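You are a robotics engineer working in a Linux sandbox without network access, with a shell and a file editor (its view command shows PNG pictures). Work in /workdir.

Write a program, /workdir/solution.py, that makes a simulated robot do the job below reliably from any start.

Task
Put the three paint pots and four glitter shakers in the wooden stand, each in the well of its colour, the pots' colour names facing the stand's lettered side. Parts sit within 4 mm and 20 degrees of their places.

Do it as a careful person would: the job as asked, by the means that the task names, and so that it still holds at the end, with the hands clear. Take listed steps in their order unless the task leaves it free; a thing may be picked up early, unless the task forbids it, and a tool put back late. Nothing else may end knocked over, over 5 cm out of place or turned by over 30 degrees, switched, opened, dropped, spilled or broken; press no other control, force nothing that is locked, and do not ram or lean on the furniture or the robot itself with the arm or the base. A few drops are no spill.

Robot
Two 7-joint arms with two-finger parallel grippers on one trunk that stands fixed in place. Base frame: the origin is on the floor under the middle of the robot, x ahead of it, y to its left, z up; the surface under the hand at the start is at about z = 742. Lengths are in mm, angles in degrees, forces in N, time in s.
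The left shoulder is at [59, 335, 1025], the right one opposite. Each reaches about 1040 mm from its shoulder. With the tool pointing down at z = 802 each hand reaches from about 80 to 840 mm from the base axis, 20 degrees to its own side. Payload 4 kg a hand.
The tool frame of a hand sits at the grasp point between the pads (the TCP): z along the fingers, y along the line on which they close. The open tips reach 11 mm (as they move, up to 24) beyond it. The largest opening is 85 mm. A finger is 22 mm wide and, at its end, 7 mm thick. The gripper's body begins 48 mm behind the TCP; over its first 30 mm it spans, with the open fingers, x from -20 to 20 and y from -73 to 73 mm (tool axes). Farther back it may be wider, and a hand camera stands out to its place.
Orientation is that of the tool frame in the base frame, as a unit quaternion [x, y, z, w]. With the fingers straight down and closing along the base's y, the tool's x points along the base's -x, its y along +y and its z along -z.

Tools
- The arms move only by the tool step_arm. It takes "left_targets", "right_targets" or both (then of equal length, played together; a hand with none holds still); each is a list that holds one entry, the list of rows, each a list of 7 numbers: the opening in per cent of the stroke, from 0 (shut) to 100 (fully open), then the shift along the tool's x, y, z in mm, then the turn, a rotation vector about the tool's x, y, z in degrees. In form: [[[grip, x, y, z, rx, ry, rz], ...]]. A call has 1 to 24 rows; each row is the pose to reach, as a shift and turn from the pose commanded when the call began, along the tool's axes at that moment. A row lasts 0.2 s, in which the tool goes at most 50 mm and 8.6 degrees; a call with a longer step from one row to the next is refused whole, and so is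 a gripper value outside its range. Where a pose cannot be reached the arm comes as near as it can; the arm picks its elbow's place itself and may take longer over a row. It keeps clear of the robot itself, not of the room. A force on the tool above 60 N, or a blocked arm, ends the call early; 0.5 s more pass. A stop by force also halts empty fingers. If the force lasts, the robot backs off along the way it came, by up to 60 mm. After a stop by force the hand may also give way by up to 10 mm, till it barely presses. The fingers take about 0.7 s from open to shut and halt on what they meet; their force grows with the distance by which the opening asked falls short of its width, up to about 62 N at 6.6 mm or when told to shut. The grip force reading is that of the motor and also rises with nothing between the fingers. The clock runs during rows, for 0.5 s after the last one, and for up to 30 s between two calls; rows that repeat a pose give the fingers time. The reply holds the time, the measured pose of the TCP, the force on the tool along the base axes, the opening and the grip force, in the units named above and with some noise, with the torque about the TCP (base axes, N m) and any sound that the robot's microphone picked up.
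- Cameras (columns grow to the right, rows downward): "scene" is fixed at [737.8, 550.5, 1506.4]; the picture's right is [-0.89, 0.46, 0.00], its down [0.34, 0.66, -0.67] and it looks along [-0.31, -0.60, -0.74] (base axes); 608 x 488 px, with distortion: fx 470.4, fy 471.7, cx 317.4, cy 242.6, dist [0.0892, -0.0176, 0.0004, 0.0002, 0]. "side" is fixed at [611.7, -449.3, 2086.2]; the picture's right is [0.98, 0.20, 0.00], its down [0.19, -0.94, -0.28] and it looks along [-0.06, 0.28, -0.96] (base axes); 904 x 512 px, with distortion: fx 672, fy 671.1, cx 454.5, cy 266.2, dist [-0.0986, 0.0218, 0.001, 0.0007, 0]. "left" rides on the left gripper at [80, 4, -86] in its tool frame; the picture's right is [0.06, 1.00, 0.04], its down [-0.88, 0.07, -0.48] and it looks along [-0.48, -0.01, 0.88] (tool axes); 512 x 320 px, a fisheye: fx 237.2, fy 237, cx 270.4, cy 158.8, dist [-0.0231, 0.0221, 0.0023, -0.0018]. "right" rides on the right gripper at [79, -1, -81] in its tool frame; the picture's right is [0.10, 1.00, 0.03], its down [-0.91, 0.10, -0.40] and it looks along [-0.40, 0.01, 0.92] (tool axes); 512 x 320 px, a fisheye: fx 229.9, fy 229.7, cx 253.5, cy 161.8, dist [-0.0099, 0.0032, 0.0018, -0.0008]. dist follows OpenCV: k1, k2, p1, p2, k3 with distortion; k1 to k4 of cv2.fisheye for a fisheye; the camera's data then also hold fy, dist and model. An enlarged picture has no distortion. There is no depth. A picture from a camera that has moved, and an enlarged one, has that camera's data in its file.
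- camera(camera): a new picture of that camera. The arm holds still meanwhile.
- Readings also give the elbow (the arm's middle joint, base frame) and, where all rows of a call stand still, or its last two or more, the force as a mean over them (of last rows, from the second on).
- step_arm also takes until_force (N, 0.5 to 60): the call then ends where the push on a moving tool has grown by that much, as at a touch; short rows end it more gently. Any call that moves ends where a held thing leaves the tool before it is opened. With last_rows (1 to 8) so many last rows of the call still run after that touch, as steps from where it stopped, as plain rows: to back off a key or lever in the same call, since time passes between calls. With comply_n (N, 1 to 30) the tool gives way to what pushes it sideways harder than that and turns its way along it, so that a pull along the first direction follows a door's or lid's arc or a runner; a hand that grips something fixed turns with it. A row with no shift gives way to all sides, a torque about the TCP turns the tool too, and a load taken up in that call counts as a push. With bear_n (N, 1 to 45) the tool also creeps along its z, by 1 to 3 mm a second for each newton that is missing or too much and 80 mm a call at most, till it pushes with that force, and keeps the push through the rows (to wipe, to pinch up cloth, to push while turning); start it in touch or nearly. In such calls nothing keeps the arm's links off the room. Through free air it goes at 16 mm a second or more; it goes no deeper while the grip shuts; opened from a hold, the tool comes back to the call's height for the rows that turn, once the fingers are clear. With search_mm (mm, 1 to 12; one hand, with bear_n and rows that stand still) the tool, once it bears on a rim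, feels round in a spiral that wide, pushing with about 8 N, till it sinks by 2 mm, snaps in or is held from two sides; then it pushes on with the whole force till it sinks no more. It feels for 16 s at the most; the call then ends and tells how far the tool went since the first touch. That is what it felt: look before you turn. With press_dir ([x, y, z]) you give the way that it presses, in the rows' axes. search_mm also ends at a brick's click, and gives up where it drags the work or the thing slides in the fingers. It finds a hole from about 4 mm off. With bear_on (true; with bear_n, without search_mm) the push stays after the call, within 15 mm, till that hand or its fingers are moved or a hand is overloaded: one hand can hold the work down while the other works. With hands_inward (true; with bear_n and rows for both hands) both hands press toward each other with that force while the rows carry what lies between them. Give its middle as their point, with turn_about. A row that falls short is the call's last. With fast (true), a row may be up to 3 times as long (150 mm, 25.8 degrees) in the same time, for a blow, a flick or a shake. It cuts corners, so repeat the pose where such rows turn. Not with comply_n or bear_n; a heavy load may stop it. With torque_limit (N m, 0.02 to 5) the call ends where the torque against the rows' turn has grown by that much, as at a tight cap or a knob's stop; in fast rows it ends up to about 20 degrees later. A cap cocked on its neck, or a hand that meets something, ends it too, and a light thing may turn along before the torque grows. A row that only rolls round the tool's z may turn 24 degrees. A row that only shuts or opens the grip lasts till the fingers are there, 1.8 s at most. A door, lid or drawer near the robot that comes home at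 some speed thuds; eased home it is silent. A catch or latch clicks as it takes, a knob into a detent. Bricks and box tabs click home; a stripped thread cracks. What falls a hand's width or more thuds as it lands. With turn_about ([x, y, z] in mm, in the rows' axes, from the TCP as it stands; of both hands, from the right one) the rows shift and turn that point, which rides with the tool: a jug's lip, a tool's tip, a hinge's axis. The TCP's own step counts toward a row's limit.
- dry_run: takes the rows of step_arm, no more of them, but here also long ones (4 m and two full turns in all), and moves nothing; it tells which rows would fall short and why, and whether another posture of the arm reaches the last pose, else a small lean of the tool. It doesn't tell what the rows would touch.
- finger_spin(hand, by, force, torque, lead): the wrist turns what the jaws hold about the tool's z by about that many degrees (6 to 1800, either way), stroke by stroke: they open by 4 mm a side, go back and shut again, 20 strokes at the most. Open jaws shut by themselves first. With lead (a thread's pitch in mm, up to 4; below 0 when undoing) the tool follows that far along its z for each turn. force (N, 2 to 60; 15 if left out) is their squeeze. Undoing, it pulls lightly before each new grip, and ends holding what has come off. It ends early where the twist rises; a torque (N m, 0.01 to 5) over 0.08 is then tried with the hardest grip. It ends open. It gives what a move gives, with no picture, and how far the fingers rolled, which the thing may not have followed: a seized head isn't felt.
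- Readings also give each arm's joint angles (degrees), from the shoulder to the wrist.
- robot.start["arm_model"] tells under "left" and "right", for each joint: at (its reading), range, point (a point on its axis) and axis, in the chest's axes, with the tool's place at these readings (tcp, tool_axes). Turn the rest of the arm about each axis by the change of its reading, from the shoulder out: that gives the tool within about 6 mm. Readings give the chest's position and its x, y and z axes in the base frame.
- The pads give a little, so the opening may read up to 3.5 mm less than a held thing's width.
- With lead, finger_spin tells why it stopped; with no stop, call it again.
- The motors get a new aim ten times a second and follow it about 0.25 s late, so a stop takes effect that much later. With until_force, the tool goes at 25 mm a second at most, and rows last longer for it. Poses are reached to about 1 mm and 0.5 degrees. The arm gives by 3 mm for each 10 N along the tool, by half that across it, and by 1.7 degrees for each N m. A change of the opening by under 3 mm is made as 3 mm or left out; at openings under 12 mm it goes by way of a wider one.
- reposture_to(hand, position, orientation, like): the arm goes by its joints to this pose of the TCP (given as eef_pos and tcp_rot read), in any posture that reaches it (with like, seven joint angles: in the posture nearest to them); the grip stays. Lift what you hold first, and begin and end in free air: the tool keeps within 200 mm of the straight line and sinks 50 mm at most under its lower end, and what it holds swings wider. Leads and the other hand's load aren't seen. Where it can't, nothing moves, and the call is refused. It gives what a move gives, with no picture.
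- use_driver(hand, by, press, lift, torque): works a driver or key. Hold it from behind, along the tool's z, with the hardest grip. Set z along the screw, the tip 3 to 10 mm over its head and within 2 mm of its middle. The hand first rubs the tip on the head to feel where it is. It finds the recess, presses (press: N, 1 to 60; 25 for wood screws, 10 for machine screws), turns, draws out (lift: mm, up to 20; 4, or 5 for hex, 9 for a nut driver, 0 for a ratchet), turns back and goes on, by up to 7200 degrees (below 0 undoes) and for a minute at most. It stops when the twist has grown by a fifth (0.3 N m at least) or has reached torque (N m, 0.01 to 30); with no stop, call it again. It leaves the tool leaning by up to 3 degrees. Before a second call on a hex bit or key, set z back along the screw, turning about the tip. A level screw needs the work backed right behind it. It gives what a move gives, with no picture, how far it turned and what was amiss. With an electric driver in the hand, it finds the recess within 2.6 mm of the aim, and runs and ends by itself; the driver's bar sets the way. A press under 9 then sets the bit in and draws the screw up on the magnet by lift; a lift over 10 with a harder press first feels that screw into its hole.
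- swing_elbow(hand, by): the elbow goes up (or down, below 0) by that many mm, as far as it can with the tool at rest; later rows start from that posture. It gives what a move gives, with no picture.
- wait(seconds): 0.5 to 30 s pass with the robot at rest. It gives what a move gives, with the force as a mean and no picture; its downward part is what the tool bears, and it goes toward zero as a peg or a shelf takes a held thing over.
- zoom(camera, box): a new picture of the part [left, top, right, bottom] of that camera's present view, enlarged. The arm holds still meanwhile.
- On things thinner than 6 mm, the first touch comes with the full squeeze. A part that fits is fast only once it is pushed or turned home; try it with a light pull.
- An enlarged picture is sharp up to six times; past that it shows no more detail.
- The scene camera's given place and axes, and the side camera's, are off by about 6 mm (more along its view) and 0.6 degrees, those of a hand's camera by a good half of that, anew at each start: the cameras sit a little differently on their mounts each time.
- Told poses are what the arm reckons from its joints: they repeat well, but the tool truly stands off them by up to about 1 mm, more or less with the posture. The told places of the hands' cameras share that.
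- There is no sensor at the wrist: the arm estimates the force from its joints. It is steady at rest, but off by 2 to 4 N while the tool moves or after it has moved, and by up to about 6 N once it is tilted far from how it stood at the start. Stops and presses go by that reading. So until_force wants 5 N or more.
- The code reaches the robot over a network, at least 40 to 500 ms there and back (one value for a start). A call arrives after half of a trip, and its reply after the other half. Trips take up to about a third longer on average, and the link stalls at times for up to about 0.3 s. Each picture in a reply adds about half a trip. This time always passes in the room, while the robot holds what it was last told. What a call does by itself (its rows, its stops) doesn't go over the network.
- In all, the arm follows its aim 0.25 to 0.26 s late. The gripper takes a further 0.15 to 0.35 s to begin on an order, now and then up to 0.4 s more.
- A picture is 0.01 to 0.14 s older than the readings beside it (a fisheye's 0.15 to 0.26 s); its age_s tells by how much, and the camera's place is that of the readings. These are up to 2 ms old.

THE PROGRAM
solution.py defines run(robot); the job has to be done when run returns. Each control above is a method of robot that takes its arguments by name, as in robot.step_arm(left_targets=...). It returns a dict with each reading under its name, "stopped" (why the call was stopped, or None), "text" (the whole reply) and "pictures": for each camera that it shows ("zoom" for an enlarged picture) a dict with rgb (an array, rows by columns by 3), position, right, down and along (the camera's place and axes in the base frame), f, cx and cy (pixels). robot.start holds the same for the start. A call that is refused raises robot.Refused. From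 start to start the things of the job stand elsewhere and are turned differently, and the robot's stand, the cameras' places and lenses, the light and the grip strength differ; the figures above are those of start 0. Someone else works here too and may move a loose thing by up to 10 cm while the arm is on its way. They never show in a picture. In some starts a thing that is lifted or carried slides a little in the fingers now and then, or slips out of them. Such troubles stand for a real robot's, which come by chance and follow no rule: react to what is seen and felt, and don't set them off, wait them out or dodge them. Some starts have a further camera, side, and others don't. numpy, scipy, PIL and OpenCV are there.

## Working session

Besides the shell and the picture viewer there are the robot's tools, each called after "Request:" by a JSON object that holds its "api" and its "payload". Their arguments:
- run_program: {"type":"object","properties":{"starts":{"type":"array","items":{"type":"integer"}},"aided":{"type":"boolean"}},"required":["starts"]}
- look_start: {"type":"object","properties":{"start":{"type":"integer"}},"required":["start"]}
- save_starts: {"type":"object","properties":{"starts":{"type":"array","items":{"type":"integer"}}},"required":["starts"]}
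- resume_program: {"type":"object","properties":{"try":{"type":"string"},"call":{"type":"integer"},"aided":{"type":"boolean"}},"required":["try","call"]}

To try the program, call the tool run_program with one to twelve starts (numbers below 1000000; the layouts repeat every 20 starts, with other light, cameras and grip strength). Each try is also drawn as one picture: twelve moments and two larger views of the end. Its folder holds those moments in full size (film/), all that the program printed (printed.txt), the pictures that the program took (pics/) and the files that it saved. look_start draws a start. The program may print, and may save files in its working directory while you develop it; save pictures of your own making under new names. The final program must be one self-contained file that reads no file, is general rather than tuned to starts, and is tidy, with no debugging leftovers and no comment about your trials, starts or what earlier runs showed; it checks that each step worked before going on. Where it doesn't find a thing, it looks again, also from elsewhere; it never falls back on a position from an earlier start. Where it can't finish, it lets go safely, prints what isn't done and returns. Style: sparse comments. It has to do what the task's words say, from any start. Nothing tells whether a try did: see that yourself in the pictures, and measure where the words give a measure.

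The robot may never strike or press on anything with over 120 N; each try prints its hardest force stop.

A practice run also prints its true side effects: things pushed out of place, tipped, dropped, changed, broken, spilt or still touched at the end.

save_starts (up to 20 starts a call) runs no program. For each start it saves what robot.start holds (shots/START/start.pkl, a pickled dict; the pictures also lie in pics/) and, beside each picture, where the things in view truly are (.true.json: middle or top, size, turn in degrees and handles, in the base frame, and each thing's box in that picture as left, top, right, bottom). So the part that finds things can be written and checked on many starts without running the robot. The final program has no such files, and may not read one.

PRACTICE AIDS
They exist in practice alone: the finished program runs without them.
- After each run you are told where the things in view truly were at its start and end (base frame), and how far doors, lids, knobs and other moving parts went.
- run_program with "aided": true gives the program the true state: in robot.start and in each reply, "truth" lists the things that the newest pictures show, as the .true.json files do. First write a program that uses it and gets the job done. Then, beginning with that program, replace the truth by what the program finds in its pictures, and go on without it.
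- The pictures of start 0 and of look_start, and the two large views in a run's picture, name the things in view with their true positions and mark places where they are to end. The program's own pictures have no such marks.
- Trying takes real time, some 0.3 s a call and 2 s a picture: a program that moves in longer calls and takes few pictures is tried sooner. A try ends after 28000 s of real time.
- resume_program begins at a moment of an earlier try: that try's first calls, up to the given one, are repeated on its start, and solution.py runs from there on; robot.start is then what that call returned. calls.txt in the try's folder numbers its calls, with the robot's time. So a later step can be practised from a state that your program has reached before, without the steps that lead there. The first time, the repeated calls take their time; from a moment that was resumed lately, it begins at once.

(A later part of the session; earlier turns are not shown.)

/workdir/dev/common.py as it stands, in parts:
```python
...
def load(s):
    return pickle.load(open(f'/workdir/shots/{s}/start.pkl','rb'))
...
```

View /workdir/dev/a.png

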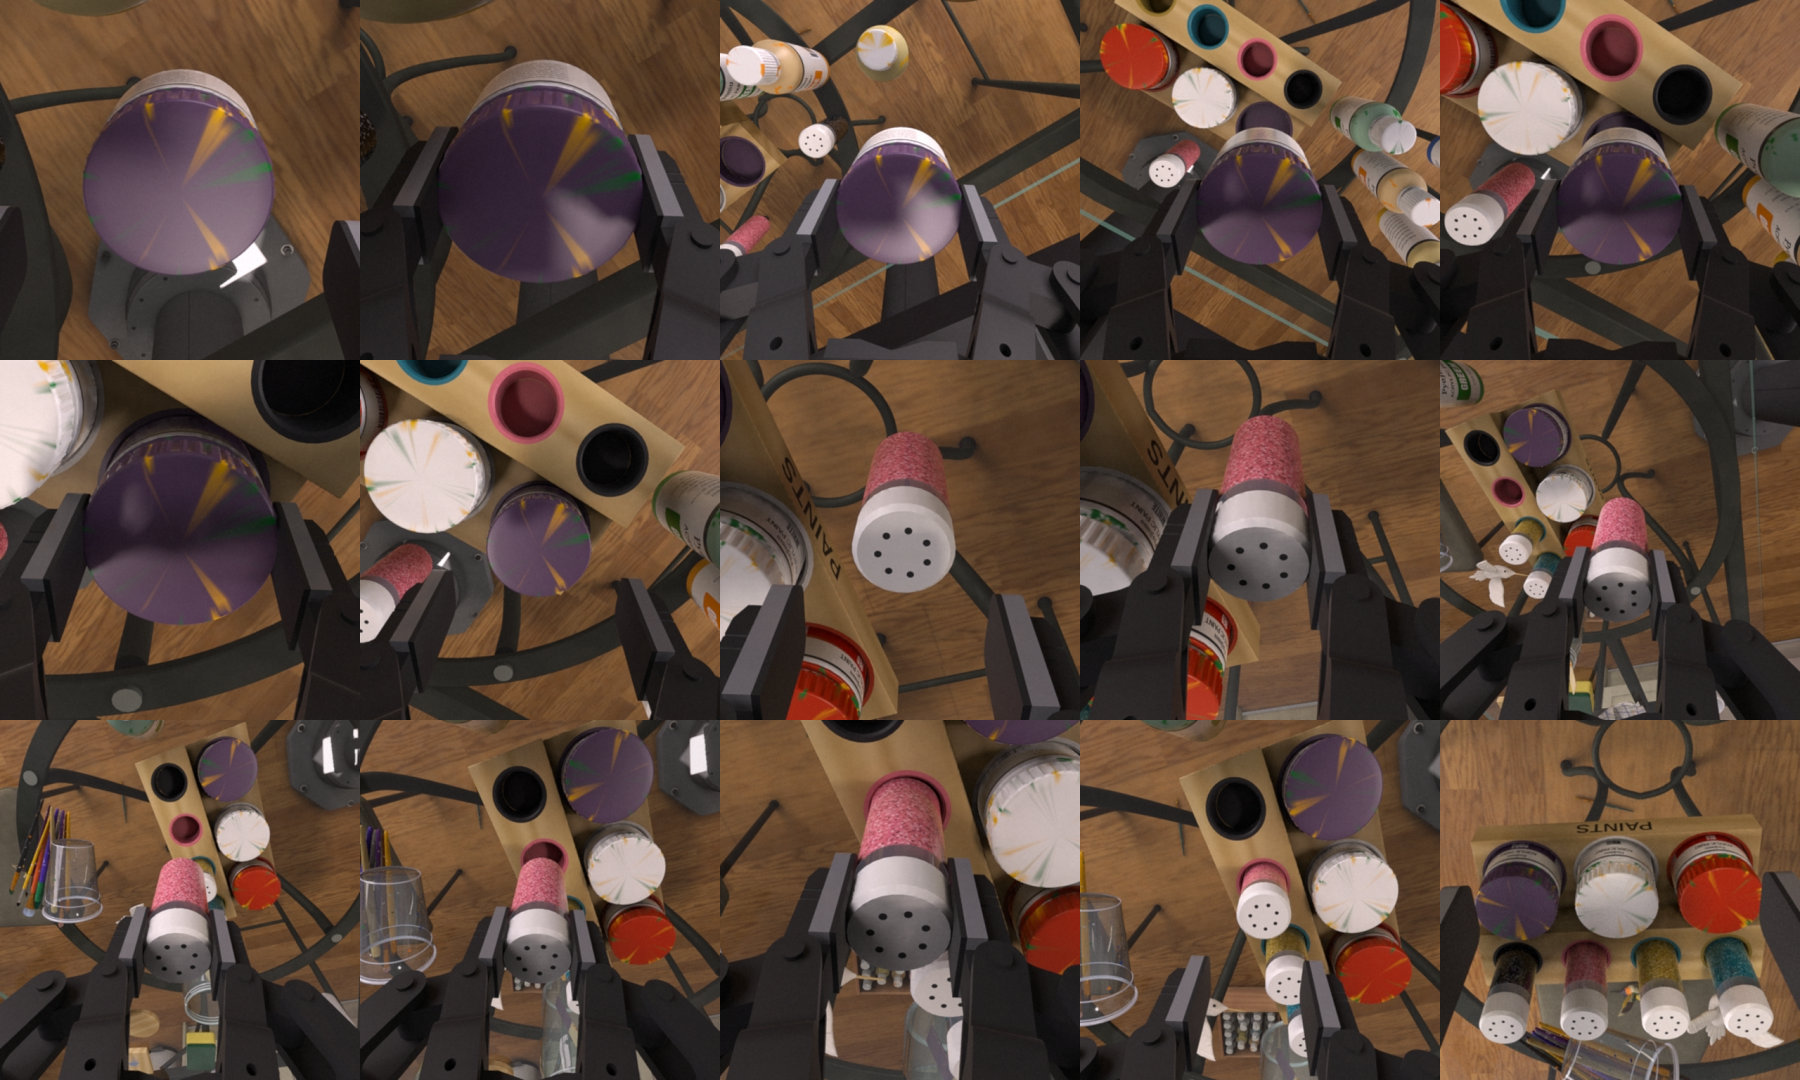

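Request:
{"api": "run_program", "payload": {"starts": [121,103,124,105,106,127,108,109,110], "aided": true}}

```text
start 121: the program ran to its end; ended at 279 s after 190 calls; force stops 0; side effects: none; picture: runs/008_start121/film.png
truly, at the start (base frame, mm): paint stand middle [635.0, -80.0, 767.0], turned -84.0 degrees; pot of red paint middle [408.0, -85.0, 767.0], turned 72.0 degrees; pot of white paint middle [468.0, -198.0, 767.0], turned 116.0 degrees; pot of purple paint middle [765.0, 179.0, 767.0], turned 109.0 degrees; teal glitter shaker middle [645.0, 282.0, 781.0], turned -82.0 degrees; pink glitter shaker middle [648.0, 431.0, 781.0], turned -141.0 degrees; gold glitter shaker middle [453.0, -349.0, 781.0], turned 133.0 degrees; black glitter shaker middle [471.0, -52.0, 781.0], turned 108.0 degrees; bottle cap middle [583.0, -349.0, 859.0], turned -135.0 degrees; bottle cap middle [645.0, -297.0, 859.0], turned -102.0 degrees; pot lid middle [468.0, -198.0, 789.0], turned 116.0 degrees; bottle cap middle [654.0, -230.0, 859.0], turned -97.0 degrees; bottle of yellow paint middle [583.0, -349.0, 803.0], turned -135.0 degrees; bottle of orange paint middle [645.0, -297.0, 803.0], turned -102.0 degrees; bottle of green paint middle [654.0, -230.0, 803.0], turned -97.0 degrees; pot lid middle [408.0, -85.0, 789.0], turned 72.0 degrees
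truly, at the end (base frame, mm): paint stand middle [635.0, -80.0, 767.0], turned -84.0 degrees; pot of red paint middle [598.0, -10.0, 779.0], turned -89.0 degrees; pot of white paint middle [608.0, -83.0, 775.0], turned -88.0 degrees; pot of purple paint middle [765.0, 179.0, 767.0], turned 109.0 degrees; teal glitter shaker middle [661.0, 8.0, 807.0], turned -84.0 degrees; pink glitter shaker middle [674.0, -104.0, 807.0], turned -141.0 degrees; gold glitter shaker middle [668.0, -48.0, 807.0], turned 133.0 degrees; black glitter shaker middle [679.0, -160.0, 807.0], turned 106.0 degrees; pot lid middle [608.0, -83.0, 797.0], turned -88.0 degrees; pot lid middle [593.0, -13.0, 801.0], turned -89.0 degrees; bottle cap middle [654.0, -230.0, 859.0], turned -97.0 degrees; bottle of green paint middle [654.0, -230.0, 803.0], turned -97.0 degrees; mixing beaker middle [446.0, 474.0, 792.0], turned 72.0 degrees; bottle cap middle [645.0, -297.0, 859.0], turned -102.0 degrees; bottle cap middle [583.0, -349.0, 859.0], turned -135.0 degrees; wooden stirring stick middle [610.0, 136.0, 817.0], turned 44.0 degrees
truly, parts that move: turntable plate turns from 0 (shut) to 360 (open) degrees: -0 at the start, -0 to -0 on the way, -0 at the end
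SLID lifted pot of white paint [0. 0. 0.] -4.0 0 76.5
SLID over pot of red paint [-1.  1.  1.] -4.0 0 139.5
SLID seated pot of red paint [ 1.  1. -0.] 0.0 2 144.9
noreach pot of purple paint
floors [8.0, 3.0, 0.0, 26.0, 26.0, 26.0, 26.0]

start 103: the program ran to its end; ended at 335 s after 213 calls; force stops 0; side effects: none; picture: runs/008_start103/film.png
truly, at the start (base frame, mm): paint stand middle [564.0, -121.0, 769.0], turned -87.0 degrees; pot of red paint middle [354.0, -307.0, 769.0], turned -107.0 degrees; pot of white paint middle [371.0, -437.0, 769.0], turned -167.0 degrees; pot of purple paint middle [619.0, 363.0, 769.0], turned 11.0 degrees; gold glitter shaker middle [494.0, -307.0, 783.0], turned -42.0 degrees; teal glitter shaker middle [548.0, -489.0, 783.0], turned 53.0 degrees; pink glitter shaker middle [571.0, 218.0, 783.0], turned 53.0 degrees; black glitter shaker middle [718.0, 235.0, 783.0], turned -167.0 degrees; bottle cap middle [538.0, -410.0, 861.0], turned -38.0 degrees; wooden stirring stick middle [548.0, 94.0, 819.0], turned 22.0 degrees; bottle cap middle [622.0, -353.0, 861.0], turned -69.0 degrees; pot lid middle [371.0, -437.0, 791.0], turned -167.0 degrees; bottle of yellow paint middle [538.0, -410.0, 805.0], turned -38.0 degrees; brush jar middle [562.0, 88.0, 802.0], turned 14.0 degrees; pot lid middle [354.0, -307.0, 791.0], turned -107.0 degrees; bottle cap middle [650.0, -282.0, 861.0], turned -142.0 degrees
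truly, at the end (base frame, mm): paint stand middle [565.0, -121.0, 769.0], turned -87.0 degrees; pot of red paint middle [533.0, -47.0, 777.0], turned -87.0 degrees; pot of white paint middle [536.0, -123.0, 777.0], turned -87.0 degrees; pot of purple paint middle [540.0, -196.0, 777.0], turned -87.0 degrees; gold glitter shaker middle [599.0, -91.0, 809.0], turned -42.0 degrees; teal glitter shaker middle [595.0, -35.0, 809.0], turned 52.0 degrees; pink glitter shaker middle [602.0, -147.0, 809.0], turned 53.0 degrees; black glitter shaker middle [604.0, -203.0, 809.0], turned -168.0 degrees; pot lid middle [536.0, -123.0, 799.0], turned -87.0 degrees; pot lid middle [540.0, -196.0, 799.0], turned -87.0 degrees; pot lid middle [533.0, -47.0, 799.0], turned -87.0 degrees; wooden stirring stick middle [548.0, 94.0, 819.0], turned 22.0 degrees; bottle cap middle [650.0, -282.0, 861.0], turned -142.0 degrees; brush jar middle [562.0, 88.0, 802.0], turned 14.0 degrees; bottle cap middle [622.0, -353.0, 861.0], turned -69.0 degrees; bottle cap middle [538.0, -410.0, 861.0], turned -38.0 degrees
truly, parts that move: turntable plate turns from 0 (shut) to 360 (open) degrees: -0 at the start, -0 to -0 on the way, -0 at the end
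floors [8.0, 8.0, 8.0, 26.0, 26.0, 26.0, 26.0]

start 124: the program ran to its end; ended at 249 s after 173 calls; force stops 0; side effects: none; picture: runs/008_start124/film.png
truly, at the start (base frame, mm): paint stand middle [602.0, -154.0, 767.0], turned -99.0 degrees; pot of red paint middle [826.0, 174.0, 767.0], turned -36.0 degrees; pot of white paint middle [659.0, 329.0, 767.0], turned -82.0 degrees; pot of purple paint middle [430.0, -456.0, 767.0], turned 175.0 degrees; pink glitter shaker middle [722.0, 164.0, 781.0], turned -12.0 degrees; teal glitter shaker middle [422.0, -333.0, 781.0], turned -158.0 degrees; gold glitter shaker middle [493.0, -211.0, 781.0], turned 40.0 degrees; black glitter shaker middle [455.0, -72.0, 781.0], turned -116.0 degrees; bottle cap middle [670.0, -321.0, 859.0], turned -154.0 degrees; bottle cap middle [602.0, -387.0, 859.0], turned -102.0 degrees; pot lid middle [659.0, 329.0, 790.0], turned -82.0 degrees; wooden stirring stick middle [662.0, 72.0, 813.0], turned -45.0 degrees; bottle of green paint middle [670.0, -321.0, 804.0], turned -154.0 degrees; bottle of orange paint middle [602.0, -387.0, 804.0], turned -102.0 degrees; brush jar middle [662.0, 57.0, 797.0], turned -53.0 degrees; bottle cap middle [688.0, -430.0, 859.0], turned -98.0 degrees
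truly, at the end (base frame, mm): paint stand middle [602.0, -154.0, 767.0], turned -99.0 degrees; pot of red paint middle [826.0, 174.0, 767.0], turned -36.0 degrees; pot of white paint middle [575.0, -149.0, 775.0], turned -98.0 degrees; pot of purple paint middle [562.0, -223.0, 775.0], turned -99.0 degrees; pink glitter shaker middle [722.0, 164.0, 781.0], turned -12.0 degrees; teal glitter shaker middle [650.0, -77.0, 807.0], turned -158.0 degrees; gold glitter shaker middle [641.0, -132.0, 807.0], turned 40.0 degrees; black glitter shaker middle [624.0, -241.0, 807.0], turned -116.0 degrees; pot lid middle [575.0, -149.0, 798.0], turned -98.0 degrees; pot lid middle [562.0, -223.0, 798.0], turned -99.0 degrees; bottle cap middle [670.0, -321.0, 859.0], turned -154.0 degrees; bottle cap middle [602.0, -387.0, 859.0], turned -102.0 degrees; wooden stirring stick middle [662.0, 72.0, 813.0], turned -45.0 degrees; brush jar middle [662.0, 57.0, 797.0], turned -53.0 degrees; bottle of green paint middle [670.0, -321.0, 804.0], turned -154.0 degrees; bottle of orange paint middle [602.0, -387.0, 804.0], turned -102.0 degrees
truly, parts that move: turntable plate turns from 0 (shut) to 360 (open) degrees: -0 at the start, -0 to -0 on the way, -0 at the end
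blocked pot of red paint 30.75 0.0
blocked pink glitter shaker 28.78 0.0
floors [8.0, 0.0, 8.0, 26.0, 26.0, 0.0, 26.0]

start 105: the program ran to its end; ended at 346 s after 172 calls; force stops 0; side effects: none; picture: runs/008_start105/film.png
truly, at the start (base frame, mm): paint stand middle [631.0, 8.0, 762.0], turned -87.0 degrees; pot of red paint middle [766.0, 333.0, 762.0], turned 65.0 degrees; pot of white paint middle [523.0, -120.0, 762.0], turned 91.0 degrees; pot of purple paint middle [632.0, 378.0, 762.0], turned 22.0 degrees; gold glitter shaker middle [528.0, -225.0, 776.0], turned 74.0 degrees; teal glitter shaker middle [401.0, -130.0, 776.0], turned 108.0 degrees; pink glitter shaker middle [577.0, -321.0, 776.0], turned 150.0 degrees; black glitter shaker middle [738.0, 216.0, 776.0], turned 139.0 degrees; bottle cap middle [696.0, -296.0, 854.0], turned -53.0 degrees; bottle cap middle [648.0, -157.0, 854.0], turned -60.0 degrees; bottle cap middle [687.0, -223.0, 854.0], turned -74.0 degrees; wooden stirring stick middle [613.0, 218.0, 809.0], turned -3.0 degrees; pot lid middle [523.0, -120.0, 785.0], turned 91.0 degrees; brush jar middle [622.0, 207.0, 793.0], turned -12.0 degrees; bottle of yellow paint middle [696.0, -296.0, 799.0], turned -53.0 degrees; bottle of green paint middle [648.0, -157.0, 799.0], turned -60.0 degrees
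truly, at the end (base frame, mm): paint stand middle [631.0, 8.0, 762.0], turned -87.0 degrees; pot of red paint middle [766.0, 336.0, 762.0], turned 68.0 degrees; pot of white paint middle [523.0, -120.0, 762.0], turned 91.0 degrees; pot of purple paint middle [631.0, 379.0, 762.0], turned 22.0 degrees; gold glitter shaker middle [663.0, 38.0, 802.0], turned 74.0 degrees; teal glitter shaker middle [401.0, -130.0, 776.0], turned 108.0 degrees; pink glitter shaker middle [667.0, -19.0, 802.0], turned 144.0 degrees; black glitter shaker middle [738.0, 216.0, 776.0], turned 139.0 degrees; bottle cap middle [696.0, -296.0, 854.0], turned -53.0 degrees; used-up paint tub middle [682.0, -600.0, 752.0], turned 24.0 degrees; turntable plate middle [745.0, -524.0, 782.0], turned to 0.0 degrees (shut 0.0, open 360.0); painting turntable middle [745.0, -524.0, 756.0], turned -35.0 degrees; bottle of yellow paint middle [696.0, -296.0, 799.0], turned -53.0 degrees; bottle cap middle [687.0, -223.0, 854.0], turned -74.0 degrees; bottle cap middle [648.0, -157.0, 854.0], turned -60.0 degrees; bottle of orange paint middle [687.0, -223.0, 799.0], turned -74.0 degrees
truly, parts that move: turntable plate turns from 0 (shut) to 360 (open) degrees: 0 at the start, 0 to 0 on the way, 0 at the end; ink pad lid turns from 0 (shut) to 180 (open) degrees: -0 at the start, -0 to -0 on the way, -0 at the end
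LOST pot of white paint lifted None 0.0 125.8
stop pot of red paint stopped in row 4 (left hand): the force on the tool changed by as much as was asked; the commanded pose now lies on the row's line, as far along as the tool got
LOST pot of red paint lifted None 0.0 170.9
stop pot of purple paint stopped in row 5 (left hand): the force on the tool changed by as much as was asked; the commanded pose now lies on the row's line, as far along as the tool got
stop pot of purple paint stopped in row 5 (left hand): the force on the tool changed by as much as was asked; the commanded pose now lies on the row's line, as far along as the tool got
LOST teal glitter shaker lifted None 0.0 238.8
SLID lifted pink glitter shaker [ 1. -0.  1.] -6.0 0 295.2
LOST black glitter shaker lifted None 0.0 332.9
floors [0.0, 0.0, 0.0, 0.0, 26.0, 26.0, 0.0]

start 106: the program ran to its end; ended at 309 s after 196 calls; force stops 0; side effects: none; picture: runs/008_start106/film.png
truly, at the start (base frame, mm): paint stand middle [524.0, -49.0, 757.0], turned -73.0 degrees; pot of red paint middle [695.0, 248.0, 757.0], turned 169.0 degrees; pot of white paint middle [445.0, -234.0, 757.0], turned 122.0 degrees; pot of purple paint middle [533.0, 222.0, 757.0], turned -83.0 degrees; teal glitter shaker middle [576.0, 364.0, 771.0], turned 110.0 degrees; gold glitter shaker middle [460.0, -460.0, 771.0], turned -171.0 degrees; pink glitter shaker middle [468.0, -320.0, 771.0], turned -50.0 degrees; black glitter shaker middle [377.0, -338.0, 771.0], turned 30.0 degrees; wooden stirring stick middle [593.0, 167.0, 802.0], turned 27.0 degrees; pot lid middle [533.0, 222.0, 779.0], turned -83.0 degrees; brush jar middle [607.0, 162.0, 786.0], turned 19.0 degrees; pot lid middle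 [695.0, 248.0, 779.0], turned 169.0 degrees; bottle cap middle [557.0, -320.0, 849.0], turned -144.0 degrees; pot lid middle [445.0, -234.0, 779.0], turned 122.0 degrees; bottle cap middle [627.0, -204.0, 849.0], turned -140.0 degrees; water jar middle [742.0, 144.0, 779.0], turned -39.0 degrees
truly, at the end (base frame, mm): paint stand middle [524.0, -49.0, 757.0], turned -73.0 degrees; pot of red paint middle [473.0, 15.0, 770.0], turned -75.0 degrees; pot of white paint middle [496.0, -58.0, 765.0], turned -72.0 degrees; pot of purple paint middle [533.0, 222.0, 757.0], turned -83.0 degrees; teal glitter shaker middle [534.0, 42.0, 797.0], turned 111.0 degrees; gold glitter shaker middle [549.0, -13.0, 797.0], turned -165.0 degrees; pink glitter shaker middle [566.0, -65.0, 797.0], turned -53.0 degrees; black glitter shaker middle [581.0, -119.0, 797.0], turned 31.0 degrees; pot lid middle [496.0, -58.0, 787.0], turned -72.0 degrees; pot lid middle [467.0, 16.0, 791.0], turned -75.0 degrees; bottle cap middle [627.0, -204.0, 849.0], turned -140.0 degrees; bottle cap middle [557.0, -320.0, 849.0], turned -144.0 degrees; bottle of green paint middle [627.0, -204.0, 793.0], turned -140.0 degrees; bottle of orange paint middle [557.0, -320.0, 793.0], turned -144.0 degrees; bare clay hummingbird middle [655.0, -19.0, 754.0], turned -174.0 degrees; wooden stirring stick middle [593.0, 167.0, 802.0], turned 27.0 degrees
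truly, parts that move: turntable plate turns from 0 (shut) to 360 (open) degrees: -0 at the start, -0 to -0 on the way, -0 at the end
blocked pot of purple paint 14.59 0.0
SLID lifted gold glitter shaker [0. 0. 1.] 3.0 0 227.5
SLID over pink glitter shaker [ 0. -0.  2.] -3.0 0 259.7
SLID lifted black glitter shaker [ 0. -0.  6.] 1.0 0 283.5
floors [8.0, 3.0, 0.0, 26.0, 26.0, 26.0, 26.0]

start 127: the program ran to its end; ended at 372 s after 209 calls; force stops 0; side effects: none; picture: runs/008_start127/film.png
truly, at the start (base frame, mm): paint stand middle [661.0, 73.0, 767.0], turned -78.0 degrees; pot of red paint middle [646.0, 392.0, 767.0], turned -71.0 degrees; pot of white paint middle [503.0, -32.0, 767.0], turned 16.0 degrees; pot of purple paint middle [762.0, 382.0, 767.0], turned -145.0 degrees; gold glitter shaker middle [655.0, -309.0, 780.0], turned 130.0 degrees; pink glitter shaker middle [556.0, -225.0, 780.0], turned -69.0 degrees; teal glitter shaker middle [602.0, 507.0, 780.0], turned 169.0 degrees; black glitter shaker middle [535.0, 53.0, 780.0], turned -145.0 degrees; pot lid middle [503.0, -32.0, 788.0], turned 16.0 degrees; mixing beaker middle [477.0, 334.0, 794.0], turned 168.0 degrees; wooden stirring stick middle [635.0, 280.0, 815.0], turned 60.0 degrees; bottle cap middle [747.0, -129.0, 861.0], turned -127.0 degrees; bottle cap middle [744.0, -214.0, 861.0], turned -119.0 degrees; brush jar middle [649.0, 284.0, 799.0], turned 52.0 degrees; bottle cap middle [783.0, -60.0, 861.0], turned -131.0 degrees; bottle of orange paint middle [747.0, -129.0, 805.0], turned -127.0 degrees
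truly, at the end (base frame, mm): paint stand middle [661.0, 73.0, 767.0], turned -78.0 degrees; pot of red paint middle [617.0, 144.0, 774.0], turned -78.0 degrees; pot of white paint middle [632.0, 68.0, 774.0], turned -78.0 degrees; pot of purple paint middle [649.0, -9.0, 774.0], turned -78.0 degrees; gold glitter shaker middle [691.0, 109.0, 804.0], turned 129.0 degrees; pink glitter shaker middle [703.0, 51.0, 804.0], turned -69.0 degrees; teal glitter shaker middle [678.0, 167.0, 804.0], turned 169.0 degrees; black glitter shaker middle [716.0, -6.0, 804.0], turned -145.0 degrees; pot lid middle [632.0, 68.0, 796.0], turned -78.0 degrees; pot lid middle [649.0, -9.0, 796.0], turned -78.0 degrees; pot lid middle [617.0, 144.0, 796.0], turned -78.0 degrees; wooden stirring stick middle [635.0, 280.0, 815.0], turned 60.0 degrees; bottle cap middle [747.0, -129.0, 861.0], turned -127.0 degrees; bottle cap middle [783.0, -60.0, 861.0], turned -131.0 degrees; brush jar middle [649.0, 284.0, 799.0], turned 52.0 degrees; bottle of orange paint middle [747.0, -129.0, 805.0], turned -127.0 degrees
truly, parts that move: turntable plate turns from 0 (shut) to 360 (open) degrees: -0 at the start, -0 to -0 on the way, -0 at the end
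floors [7.0, 7.0, 7.0, 24.0, 24.0, 24.0, 24.0]

start 108: the program ran to its end; ended at 297 s after 194 calls; force stops 0; side effects: none; picture: runs/008_start108/film.png
truly, at the start (base frame, mm): paint stand middle [652.0, -13.0, 768.0], turned -77.0 degrees; pot of red paint middle [628.0, -370.0, 768.0], turned 11.0 degrees; pot of white paint middle [456.0, -19.0, 768.0], turned 168.0 degrees; pot of purple paint middle [732.0, 350.0, 768.0], turned 79.0 degrees; teal glitter shaker middle [770.0, 249.0, 782.0], turned 164.0 degrees; gold glitter shaker middle [453.0, -250.0, 782.0], turned -86.0 degrees; pink glitter shaker middle [637.0, 271.0, 782.0], turned -82.0 degrees; black glitter shaker middle [501.0, -392.0, 782.0], turned -31.0 degrees; pot lid middle [456.0, -19.0, 791.0], turned 168.0 degrees; bottle cap middle [618.0, -287.0, 860.0], turned -109.0 degrees; mixing beaker middle [498.0, 346.0, 793.0], turned -35.0 degrees; bottle cap middle [695.0, -247.0, 860.0], turned -108.0 degrees; bottle cap middle [720.0, -167.0, 860.0], turned -51.0 degrees; bottle of yellow paint middle [618.0, -287.0, 805.0], turned -109.0 degrees; wooden stirring stick middle [634.0, 181.0, 813.0], turned 51.0 degrees; bottle of orange paint middle [695.0, -247.0, 805.0], turned -108.0 degrees
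truly, at the end (base frame, mm): paint stand middle [652.0, -13.0, 768.0], turned -77.0 degrees; pot of red paint middle [608.0, 55.0, 776.0], turned -77.0 degrees; pot of white paint middle [625.0, -20.0, 776.0], turned -77.0 degrees; pot of purple paint middle [732.0, 350.0, 768.0], turned 79.0 degrees; teal glitter shaker middle [667.0, 77.0, 808.0], turned 164.0 degrees; gold glitter shaker middle [680.0, 23.0, 808.0], turned -85.0 degrees; pink glitter shaker middle [692.0, -33.0, 808.0], turned -82.0 degrees; black glitter shaker middle [705.0, -86.0, 808.0], turned -31.0 degrees; pot lid middle [625.0, -20.0, 799.0], turned -77.0 degrees; pot lid middle [608.0, 55.0, 799.0], turned -77.0 degrees; bottle cap middle [720.0, -167.0, 860.0], turned -51.0 degrees; bottle cap middle [618.0, -287.0, 860.0], turned -109.0 degrees; bottle cap middle [695.0, -247.0, 860.0], turned -108.0 degrees; bottle of green paint middle [720.0, -167.0, 805.0], turned -51.0 degrees; wooden stirring stick middle [634.0, 181.0, 813.0], turned 51.0 degrees; bottle of yellow paint middle [618.0, -287.0, 805.0], turned -109.0 degrees
truly, parts that move: turntable plate turns from 0 (shut) to 360 (open) degrees: -0 at the start, -0 to -0 on the way, -0 at the end
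SLID lifted pot of red paint [ 0. -0. -0.] -4.0 1 134.2
blocked pot of purple paint 37.97 0.0
floors [8.0, 8.0, 0.0, 26.0, 26.0, 26.0, 26.0]

start 109: the program ran to its end; ended at 309 s after 214 calls; force stops 0; side effects: none; picture: runs/008_start109/film.png
truly, at the start (base frame, mm): paint stand middle [574.0, -32.0, 766.0], turned -80.0 degrees; pot of red paint middle [454.0, -102.0, 766.0], turned 32.0 degrees; pot of white paint middle [620.0, 268.0, 766.0], turned -122.0 degrees; pot of purple paint middle [453.0, -362.0, 766.0], turned -162.0 degrees; teal glitter shaker middle [361.0, -249.0, 780.0], turned 34.0 degrees; gold glitter shaker middle [657.0, 414.0, 780.0], turned 167.0 degrees; pink glitter shaker middle [447.0, -426.0, 780.0], turned -94.0 degrees; black glitter shaker middle [698.0, 287.0, 780.0], turned 41.0 degrees; bottle cap middle [517.0, -314.0, 858.0], turned -45.0 degrees; bottle cap middle [525.0, -239.0, 858.0], turned -112.0 degrees; pot lid middle [453.0, -362.0, 788.0], turned -162.0 degrees; bottle of yellow paint middle [517.0, -314.0, 802.0], turned -45.0 degrees; bottle cap middle [666.0, -363.0, 858.0], turned -43.0 degrees; bottle of orange paint middle [525.0, -239.0, 802.0], turned -112.0 degrees; bottle cap middle [652.0, -209.0, 858.0], turned -138.0 degrees; turntable plate middle [571.0, -492.0, 789.0], turned to -0.0 degrees (shut 0.0, open 360.0)
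truly, at the end (base frame, mm): paint stand middle [574.0, -32.0, 766.0], turned -80.0 degrees; pot of red paint middle [534.0, 37.0, 774.0], turned -80.0 degrees; pot of white paint middle [548.0, -36.0, 774.0], turned -84.0 degrees; pot of purple paint middle [559.0, -110.0, 774.0], turned -80.0 degrees; teal glitter shaker middle [595.0, 57.0, 806.0], turned 30.0 degrees; gold glitter shaker middle [603.0, 2.0, 806.0], turned 162.0 degrees; pink glitter shaker middle [614.0, -53.0, 806.0], turned -95.0 degrees; black glitter shaker middle [623.0, -108.0, 806.0], turned 57.0 degrees; pot lid middle [548.0, -36.0, 796.0], turned -84.0 degrees; pot lid middle [534.0, 37.0, 796.0], turned -80.0 degrees; pot lid middle [559.0, -110.0, 796.0], turned -80.0 degrees; bottle cap middle [525.0, -239.0, 858.0], turned -112.0 degrees; bottle of orange paint middle [525.0, -239.0, 802.0], turned -112.0 degrees; mixing beaker middle [470.0, 498.0, 791.0], turned -118.0 degrees; bottle cap middle [652.0, -209.0, 858.0], turned -138.0 degrees; bottle cap middle [517.0, -314.0, 858.0], turned -45.0 degrees
truly, parts that move: turntable plate turns from 0 (shut) to 360 (open) degrees: -0 at the start, -0 to -0 on the way, -0 at the end
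SLID over pot of white paint [-0.  0.  0.] -4.0 0 84.5
SLID seated teal glitter shaker [-0.  0. -1.] -4.0 0 207.5
SLID pre gold glitter shaker [ 1. -0.  0.] -5.0 0 228.5
floors [8.0, 8.0, 8.0, 26.0, 26.0, 26.0, 26.0]

start 110: the program ran to its end; ended at 365 s after 202 calls; force stops 0; side effects: none; picture: runs/008_start110/film.png
truly, at the start (base frame, mm): paint stand middle [480.0, 11.0, 758.0], turned -78.0 degrees; pot of red paint middle [509.0, 310.0, 758.0], turned 33.0 degrees; pot of white paint middle [542.0, 456.0, 758.0], turned 99.0 degrees; pot of purple paint middle [620.0, 350.0, 758.0], turned 74.0 degrees; pink glitter shaker middle [332.0, -324.0, 772.0], turned 108.0 degrees; teal glitter shaker middle [294.0, -134.0, 772.0], turned 72.0 degrees; gold glitter shaker middle [309.0, -52.0, 772.0], turned -57.0 degrees; black glitter shaker middle [280.0, -243.0, 772.0], turned -122.0 degrees; bottle cap middle [557.0, -139.0, 850.0], turned -139.0 degrees; bottle cap middle [457.0, -243.0, 850.0], turned -84.0 degrees; wooden stirring stick middle [492.0, 212.0, 806.0], turned 10.0 degrees; bottle cap middle [539.0, -304.0, 850.0], turned -31.0 degrees; pot lid middle [509.0, 310.0, 780.0], turned 33.0 degrees; bottle cap middle [609.0, -255.0, 850.0], turned -47.0 degrees; bottle of green paint middle [557.0, -139.0, 794.0], turned -139.0 degrees; bottle of orange paint middle [457.0, -243.0, 794.0], turned -84.0 degrees
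truly, at the end (base frame, mm): paint stand middle [481.0, 13.0, 758.0], turned -79.0 degrees; pot of red paint middle [439.0, 82.0, 766.0], turned -74.0 degrees; pot of white paint middle [454.0, 8.0, 766.0], turned -81.0 degrees; pot of purple paint middle [468.0, -66.0, 766.0], turned -79.0 degrees; pink glitter shaker middle [332.0, -324.0, 772.0], turned 108.0 degrees; teal glitter shaker middle [500.0, 102.0, 798.0], turned 65.0 degrees; gold glitter shaker middle [510.0, 48.0, 798.0], turned -57.0 degrees; black glitter shaker middle [532.0, -63.0, 798.0], turned -127.0 degrees; pot lid middle [454.0, 8.0, 788.0], turned -81.0 degrees; pot lid middle [468.0, -66.0, 788.0], turned -79.0 degrees; pot lid middle [439.0, 82.0, 788.0], turned -74.0 degrees; bottle cap middle [557.0, -139.0, 850.0], turned -139.0 degrees; bottle cap middle [457.0, -243.0, 850.0], turned -84.0 degrees; turntable plate middle [515.0, -421.0, 783.0], turned to -0.0 degrees (shut 0.0, open 360.0); bottle cap middle [539.0, -304.0, 850.0], turned -31.0 degrees; bottle of green paint middle [557.0, -139.0, 794.0], turned -139.0 degrees
truly, parts that move: turntable plate turns from 0 (shut) to 360 (open) degrees: -0 at the start, -0 to -0 on the way, -0 at the end
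SLID lifted pot of white paint [-0. -1. 12.] -1.0 1 108.2
SLID lifted pot of red paint [-0.  0.  0.] 5.0 0 158.0
SLID seated teal glitter shaker [0. 0. 1.] -7.0 0 255.5
LOST pink glitter shaker lifted None 0.0 314.4
SLID over black glitter shaker [ 1. -0. -1.] -5.0 0 341.2
floors [8.0, 8.0, 8.0, 26.0, 26.0, 0.0, 26.0]
```

```bash
cd /workdir; f() { grep -v '^\(left_\|right_\|time_s\|chest\|.* joints allow\)' $1 | cut -c1-165; }; f runs/008_start105/log.txt | sed -n '1,2p;35,60p'; echo; f runs/008_start110/log.txt | grep -A12 'PLAN pink' | tail -9; echo; f runs/008_start121/log.txt | grep -A8 '^over pot of red'; f runs/008_start106/log.txt | grep -A8 '^over pot of red'; grep -h reposture runs/008*/log.txt
```

```text
left [ 403.  151. 1057.   70.    0.] [-0.3 -0.2  0.2] [0.1 0.1 0. ] [21. 11. -8. 92.  2. 77. 81.] [-0.1, -2.5, 1.3] 85.1 None 2.9
right [ 394. -509. 1047.  -75.   -8.] [-0.  -0.5 -0.5] [ 0.2  0.2 -0.2] [ 95. -33.  98.  92.  25.  87. 106.] [1.0, -0.1, 0.9] 85.1 None 2.9
left [ 705.  438. 1035.  200.  -20.] [ -5.9 -62.6   0.7] [  1.   -0.4 -24.7] [-10.  33.  -9.  68.   3.  59.   7.] [0.1, 1.1, -0.6] 85.1 None 68.0
right [ 704.  -98. 1035. -165.  -20.] [-28.6  41.7  -3.9] [ 1.7  2.  27.9] [172. -61.  90.  56.  66.  86.  -9.] [2.0, 2.8, 1.6] 85.1 None 68.0
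left [ 470.  520. 1050.  190.    0.] [49.9 28.4  1.6] [  0.7  -0.4 -24.9] [-30.  28.  -9.  70.   5.  82.  37.] [-1.1, 0.7, -1.8] 85.1 None 73.0
right [ 470. -520. 1050. -190.    0.] [196.7 -19.8 -14.3] [ 1.7  1.8 28.2] [152. -63. 100.  17.  72. 115.  28.] [1.3, 0.3, 0.2] 85.1 None 73.0
reposture [470.0, -519.9, 1050.1] [-27.9, 20.1, -4.3, 81.1, 1.5, 78.9, 13.8] 82.2 None
PLAN pot of white paint (np.float64(21.11), 'left', array([ 523.        , -120.        ,  782.92168619,    0.        ,
          0.        ]), array([ 603.03837303,    6.53459323,  788.92168619, -178.        ,
          0.        ]), np.float16(21.2), np.float16(23.0))
left [397. -88. 939. -14.   0.] [-198.6  117.4  -10.4] [  1.   -0.7 -25. ] [ 19.  24. -62. 116.  26.  57. 125.] [-2.2, 0.3, 0.1] 85.1 None 90.8
label pot of white paint [523.0, -120.0, 762.0] 91.0 0 [737.0, 787.0]
left [ 469. -274.  937.   71.  -20.] [-283.3  104.6  -13.4] [  1.   -0.6 -24.9] [ 41.  36. -39.  93.   6.  49.  58.] [-0.3, 1.0, -0.5] 85.1 None 95.1
label pot of white paint [523.0, -120.0, 762.0] 91.0 0 [737.0, 787.0]
left [676. -62. 937. 201. -20.] [-213.    -2.3   -8.7] [  1.1  -0.7 -24.8] [ 66.  32.  20.  91.   7.  45. -50.] [-1.5, -1.7, -1.7] 85.1 None 100.4
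label pot of white paint [523.0, -120.0, 762.0] 91.0 0 [737.0, 787.0]
left [488.   5. 939. 286.   0.] [-167.8   71.    -8.6] [  1.2  -0.6 -24.9] [  76.   18.   39.  113.  -12.   54. -112.] [-0.9, -1.6, -1.2] 85.1 None 104.6
label pot of white paint [523.0, -120.0, 762.0] 91.0 0 [737.0, 787.0]
left [ 523. -120.  942.    0.    0.] [-223.4   67.5  -10.2] [  0.9  -0.5 -25. ] [ 40.  29. -28.  94.  16.  61. 132.] [-2.7, -0.5, 0.8] 74.2 None 114.5
left [ 523. -120.  838.    0.    0.] [-222.7   69.5  -10.7] [  0.9  -0.5 -24.8] [ 43.  38. -23. 102.  21.  45. 128.] [0.1, -0.6, 0.7] 74.2 None 116.3
hover pot of white paint [523.0, -120.0, 762.0] 91.0 0 [737.0, 787.0]
left [ 523. -120.  783.    0.    0.] [-221.7   70.1  -10.5] [  1.   -0.6 -24.8] [ 45.  43. -20. 104.  25.  37. 125.] [-0.7, -0.3, -0.8] 74.2 None 120.4
left [ 523. -120.  783.    0.    0.] [-221.6   70.2  -10.5] [  0.9  -0.5 -24.8] [ 45.  43. -20. 104.  25.  37. 124.] [-0.6, -0.4, -0.9] 0.0 None 122.7
shut pot of white paint [523.0, -120.0, 762.0] 91.0 0 [737.0, 787.0]
left [ 523. -120.  953.    0.    0.] [-223.5   67.2  -10.1] [  0.9  -0.5 -24.8] [ 39.  28. -28.  93.  16.  63. 132.] [-2.8, -0.5, -2.0] 0.0 None 125.8
lifted pot of white paint [523.0, -120.0, 762.0] 91.0 0 [737.0, 787.0]
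left [ 523. -120.  942.    0.    0.] [-223.9   67.5  -10.7] [  0.9  -0.5 -25. ] [ 40.  29. -28.  94.  16.  61. 132.] [0.5, 0.3, -2.3] 0.0 None 127.9
PLAN pot of red paint (np.float64(19.24), 'left', array([765.53651684, 333.206356  , 782.87729922, 156.        ,

right [ 332. -324.  938. -300.    0.] [12.7 44.9  5. ] [ 1.5  0.1 -4.4] [  14.    5.    6.  122.   -3.   52. -131.] [0.5, -0.8, 1.0] 46.4 None 303.5
right [ 332. -324.  864. -300.    0.] [12.7 47.6  5.3] [ 1.6  0.1 -4.3] [  14.   14.    6.  130.   -5.   36. -128.] [0.5, 0.0, -0.1] 46.4 None 305.2
hover pink glitter shaker [332.0, -324.0, 772.0] 108.0 0 [733.0, 811.0]
right [ 332. -324.  809. -300.    0.] [11.4 48.2  4.9] [ 1.6  0.1 -4.3] [  12.   23.    4.  134.   -8.   23. -125.] [-0.9, 0.8, 0.5] 46.4 None 309.8
right [ 332. -324.  809. -300.    0.] [11.6 48.3  5. ] [ 1.6  0.1 -4.3] [  12.   23.    4.  134.   -8.   23. -125.] [-1.0, 0.8, 0.5] 0.0 None 311.6
shut pink glitter shaker [332.0, -324.0, 772.0] 108.0 0 [733.0, 811.0]
right [ 332. -324.  979. -300.    0.] [12.4 43.4  5.4] [ 1.5  0.1 -4.3] [  16.    1.    8.  118.   -2.   61. -131.] [-0.3, 2.2, 0.1] 0.0 None 314.4
lifted pink glitter shaker [332.0, -324.0, 772.0] 108.0 0 [733.0, 811.0]
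right [ 332. -324.  938. -300.    0.] [12.  44.8  5. ] [ 1.6  0.2 -4.3] [  15.    5.    8.  122.   -3.   52. -130.] [1.0, 0.0, 1.1] 0.0 None 316.2

over pot of red paint [603.0, -7.0, 932.0] -88.0 0 [907.0, 957.0]
left [599.  -8. 864. 216.   0.] [2.7 0.7 1.9] [-0.2 -0.2  0. ] [ 36.  54.  11.  55. -10.  72. -63.] [-1.0, 0.8, -0.8] 59.7 None 141.2
pre pot of red paint [603.0, -7.0, 841.0] -88.0 0 [816.0, 867.0]
left [599.  -8. 780. 216.   0.] [ 2.8 -0.1 31.4] [-0.3 -0.1  0. ] [ 36.  57.  11.  58. -10.  65. -62.] [-1.2, 0.6, -2.0] 59.7 stopped in row 14 (left hand): the forc
righ
seated pot of red paint [604.0, -8.0, 787.0] -88.0 2 [760.0, 814.0]
left [602.  -8. 811. 216.   0.] [-0.3  0.2  0.5] [-0.3 -0.1  0.5] [ 36.  57.  11.  58. -10.  65. -63.] [-0.2, 1.6, -3.1] 66.1 None 146.8
left [602.  -8. 871. 216.   0.] [0.2 0.2 0.9] [-0.2 -0.2  0.5] [ 36.  53.  11.  54. -10.  73. -63.] [-1.5, 1.1, -1.4] 66.1 None 148.3
after pot of red paint [598.0, -10.0, 779.0] -90.0 14 [745.0, 814.0]
over pot of red paint [478.0, 15.0, 923.0] -73.0 0 [897.0, 948.0]
left [475.  15. 854. 226.   0.] [ 2.7 -0.5 -0.4] [-0.1 -0.   0.3] [ 38.  40.   3.  86.  -2.  54. -81.] [-1.0, -0.3, -0.3] 59.9 None 144.4
pre pot of red paint [479.0, 15.0, 832.0] -73.0 0 [807.0, 858.0]
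left [475.  15. 770. 226.   0.] [ 2.6 -0.4 28.2] [-0.2 -0.3  0.4] [ 39.  44.   3.  89.  -3.  46. -81.] [-0.9, 0.1, 1.1] 59.9 stopped in row 14 (left hand): the force
seated pot of red paint [479.0, 15.0, 777.0] -73.0 1 [751.0, 802.0]
left [478.  14. 798. 226.   0.] [-0.4  0.4  0.5] [ 0.3 -0.   0.4] [ 39.  45.   3.  89.  -3.  47. -81.] [-2.2, 1.4, 1.9] 66.8 None 150.0
left [478.  14. 858. 226.   0.] [-0.6 -0.7  0.6] [ 0.2 -0.2  0.3] [ 39.  39.   4.  86.  -2.  55. -82.] [0.2, -1.7, 0.6] 66.4 None 151.5
after pot of red paint [473.0, 15.0, 770.0] -75.0 15 [735.0, 804.0]
left [478.  14. 937. 226.   0.] [-0.8  0.   0.4] [ 0.2 -0.2  0.4] [ 40.  34.   4.  80.  -2.  66. -82.] [-0.8, -0.8, 0.7] 66.4 None 153.8
reposture [469.9, 520.0, 1049.4] [-29.9, 20.1, -7.2, 81.3, 2.7, 78.6, 12.4] 53.0 None
reposture [470.8, -519.5, 1050.3] [-28.4, 20.2, -5.1, 81.0, 1.8, 78.9, 13.3] 63.3 None
reposture [470.0, -519.9, 1050.1] [-27.9, 20.1, -4.3, 81.1, 1.5, 78.9, 13.8] 82.2 None
reposture [470.9, 520.1, 1050.1] [-28.8, 20.4, -5.7, 80.7, 2.2, 79.2, 13.0] 72.4 None
```

```bash
cd /workdir && python3 - <<'E'
import re,numpy as np,glob,pickle
for run in sorted(glob.glob('runs/008*')):
    prev={}; done=set()
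    for line in open(run+'/log.txt'):
        m=re.match(r'(left|right) \[',line)
        if not m: continue
        h=m[1]; g=[np.array(x.replace(',',' ').split(),float) for x in re.findall(r'\[(.*?)\]',line)]
        if np.linalg.norm(g[1])>2.3 and 'stopped' not in line and h not in done:
            done.add(h); print(run[-3:],prev.get(h,'')[:150].strip()); print('   ',line[:150].strip())
        prev[h]=line
for s in range(20):
    d=pickle.load(open(f'shots/{s}/start.pkl','rb'))
    print(s,np.round(d['left_joint angles']).astype(int),np.round(d['right_joint angles']).astype(int))
E
```

```text
103 left [ 436.  290. 1040.   50.  -14.] [0.2 0.4 0.3] [-0.1 -0.1 -0.2] [ -6.  17.  -4.  89.  -9.  83. 134.] [-0.1, 0.2, -0.6] 85.0 None 10.3
    left [ 394.  481. 1047.   75.   -8.] [  25.5 -114.5   -3.9] [ -3.2   1.4 -15.2] [-13.  14.   0.  93.  -8.  82. 135.] [1.3, -0.4, 0.6] 85.0 None 12.9
103 right [ 436. -318. 1040.  -50.  -14.] [-0.1  0.3  0.1] [ 0.2 -0.2  0.3] [  42.   52.  106.   91.  -48.  116. -171.] [0.8, -0.3, -0.5] 85.0 None 10.3
    right [ 403. -179. 1057.  -70.    0.] [  24.5 -108.7  -13.3] [ 9.7  5.2 15.5] [  48.   55.  113.   94.  -51.  118. -175.] [-1.9, -1.7, -2.2] 85.0 None
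105 left [ 422.  509. 1047.   75.   -8.] [-0.7  0.1  0.1] [-0.2 -0.   0. ] [-24.  18.  10.  86.  -9.  83. 140.] [-1.2, -1.7, 0.2] 85.1 None 20.2
    left [ 524.  379. 1057.  250.    0.] [-15.2  18.5  -1.6] [  1.1  -0.6 -24.8] [ 14.  20.  32.  82. -10.  79. -27.] [-2.9, 0.7, -0.8] 85.1 None 26.6
105 right [ 431. -151. 1057.  -70.    0.] [ 0.   0.5 -0.7] [ 0.1  0.2 -0. ] [157. -25. 111.  89.  23.  82.  63.] [0.0, -0.4, 1.1] 85.1 None 20.2
    right [ 515.  -43. 1039. -230.  -15.] [-13.9 -19.8   3.6] [ 1.8  1.9 28.1] [175. -49.  90.  80.  62.  98. -98.] [-2.5, 2.1, 1.8] 85.1 None 26.6
106 left [575. 198. 934.  23.   0.] [ 1.2 -0.2 -0.5] [-0.   0.1  0.1] [ -8.  42. -42.  77.  28.  72. 122.] [-0.1, -0.5, 0.8] 85.1 None 109.7
    left [744.  92. 932. 108. -20.] [2.3 0.2 0.9] [0.  0.2 0.2] [  4.  60. -28.  36.   8.  75.  54.] [0.0, -0.7, -0.1] 85.1 None 113.4
108 right [ 520. -297.  945.  -34.    0.] [-1.3  0.6  0.3] [0.  0.1 0.6] [-15.  29. -29.  92.  15.  63. 129.] [-1.1, -0.5, -0.3] 85.2 None 111.5
    right [ 691. -256.  945. -119.    0.] [-1.3  2.2 -0.4] [-0.1  0.1  0.5] [ 4. 50. -6. 47.  5. 83. 52.] [0.0, -0.2, 0.3] 85.2 None 115.0
109 left [ 470.  520. 1050.  190.    0.] [-1.1  0.5 -0.5] [ 0.   0.  -0.1] [-18.  20.  11.  82.  -4.  79.  19.] [-1.2, 0.6, -0.6] 65.9 None 138.3
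    left [ 361. -249.  946.    0.    0.] [-1.9 -0.4 -2. ] [ 0.2  0.2 -0.1] [ 52.  58. -37.  38.  30.  90. 106.] [-0.6, 0.7, 0.8] 46.1 None 190.6
109 right [ 447. -426.  987. -300.    0.] [-0.1 -0.4  0.1] [ 0.1  0.1 -0.3] [  -4.   16.   13.  100.   -4.   65. -102.] [1.8, -0.7, -1.1] 32.0 None 253.8
    right [ 613.  -53.  992. -300.    0.] [ 2.3 -1.   0.2] [ 0.1  0.1 -0.2] [  28.   47.    6.   46.   -5.   88. -144.] [-1.0, -1.4, 0.3] 32.0 None 257.3
110 left [ 596.  190. 1075.  280.   12.] [0.1 0.8 0.1] [ 0. -0.  0.] [ 163.  -36.  133.   62.   16.   85. -123.] [-0.1, -2.4, 0.0] 85.1 None 34.6
    left [ 515.   71. 1039.  230.  -15.] [21.7 31.8 10.1] [-6.1  3.6 13.6] [ 175.  -54.   90.   67.   63.  108. -128.] [1.6, -0.7, 0.0] 85.1 None 38.6
110 right [ 596. -162. 1075. -280.   12.] [-0.2 -0.1 -0. ] [ 0.1 -0.  -0. ] [  18.   32.   14.   60.  -19.   86. -106.] [-1.3, -0.5, 1.4] 85.1 None 34.6
    right [ 524. -351. 1057. -250.    0.] [10.1 27.2  1.9] [ 1.9  0.7 -4.2] [  8.  23.  13.  75.  -7.  83. -69.] [0.8, -0.2, 0.7] 85.1 None 38.6
121 left [ 470.  520. 1050.  190.    0.] [ 0.2  0.1 -0.7] [-0.2 -0.   0.2] [-21.  20.   6.  81.  -2.  79.  17.] [0.9, 0.7, -1.5] 85.3 None 47.0
    left [286. -40. 944. -20.   0.] [ 2.7 -1.1  1.5] [0.  0.  0.6] [ 27.  30. -47.  96.  24.  64. 119.] [-3.0, 2.9, -2.3] 85.3 None 104.5
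127 left [616. 144. 854.  41.   0.] [-0.6  0.6 -0.5] [ 0.1 -0.1 -0. ] [  1.  53. -37.  70.  32.  67. 100.] [0.2, 0.7, -1.5] 69.2 None 174.4
    left [616. 144. 949.  41.   0.] [-1.2 -0.1 -2. ] [ 0.1 -0.1 -0. ] [  2.  48. -39.  62.  28.  79. 103.] [-1.0, 1.6, 0.0] 69.2 None 177.3
0 [ -9  23 -51  87  18  79 137] [-29  32 -66  86  30  81 141]
1 [  0  33 -39  74  20  80 142] [  40   27   66   94  -25   76 -150]
2 [-21  26 -48  91  20  72 150] [  7  22 -34  82  12  80 139]
3 [ 43  20  -2  88   1  71 135] [  37   33   66   87  -30   80 -149]
4 [ -8  28 -41  80  18  79 147] [-27  32 -65  86  29  80 141]
5 [ 16  23 -23  80   9  79 141] [  37   30   74   90  -29   81 -141]
6 [ -1  28 -33  76  15  80 148] [-22  18 -59  89  16  82 143]
7 [-35  25 -66  80  22  89 151] [ 16  22 -22  77   8  82 142]
8 [-29  33 -70  82  31  86 140] [ -4  31 -39  79  20  77 144]
9 [ -5  30 -41  77  19  80 145] [-42  33 -81  87  33  87 141]
10 [-22  31 -60  82  27  82 142] [ -5  32 -44  75  22  81 142]
11 [-13  26 -39  90  17  69 151] [-25  44 -62  79  39  80 144]
12 [  3  35 -38  72  21  80 140] [-38  36 -80  88  35  86 138]
13 [-36  40 -80  91  39  83 133] [ 15  20 -22  75   7  87 144]
14 [-24  33 -58  91  29  73 141] [ -3  31 -39  77  19  79 144]
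15 [ -5  31 -41  77  20  80 144] [-36  33 -62  86  29  78 151]
16 [-29  31 -63  89  28  77 143] [  9  19 -28  80   9  83 144]
17 [ 41  19  -5  82   2  79 134] [-50  29 -83  87  29  89 147]
18 [  4  10 -19  88   4  82 156] [  4  15 -28  83   7  84 148]
19 [-12  33 -50  81  25  78 141] [-45  35 -85  90  35  87 140]
```

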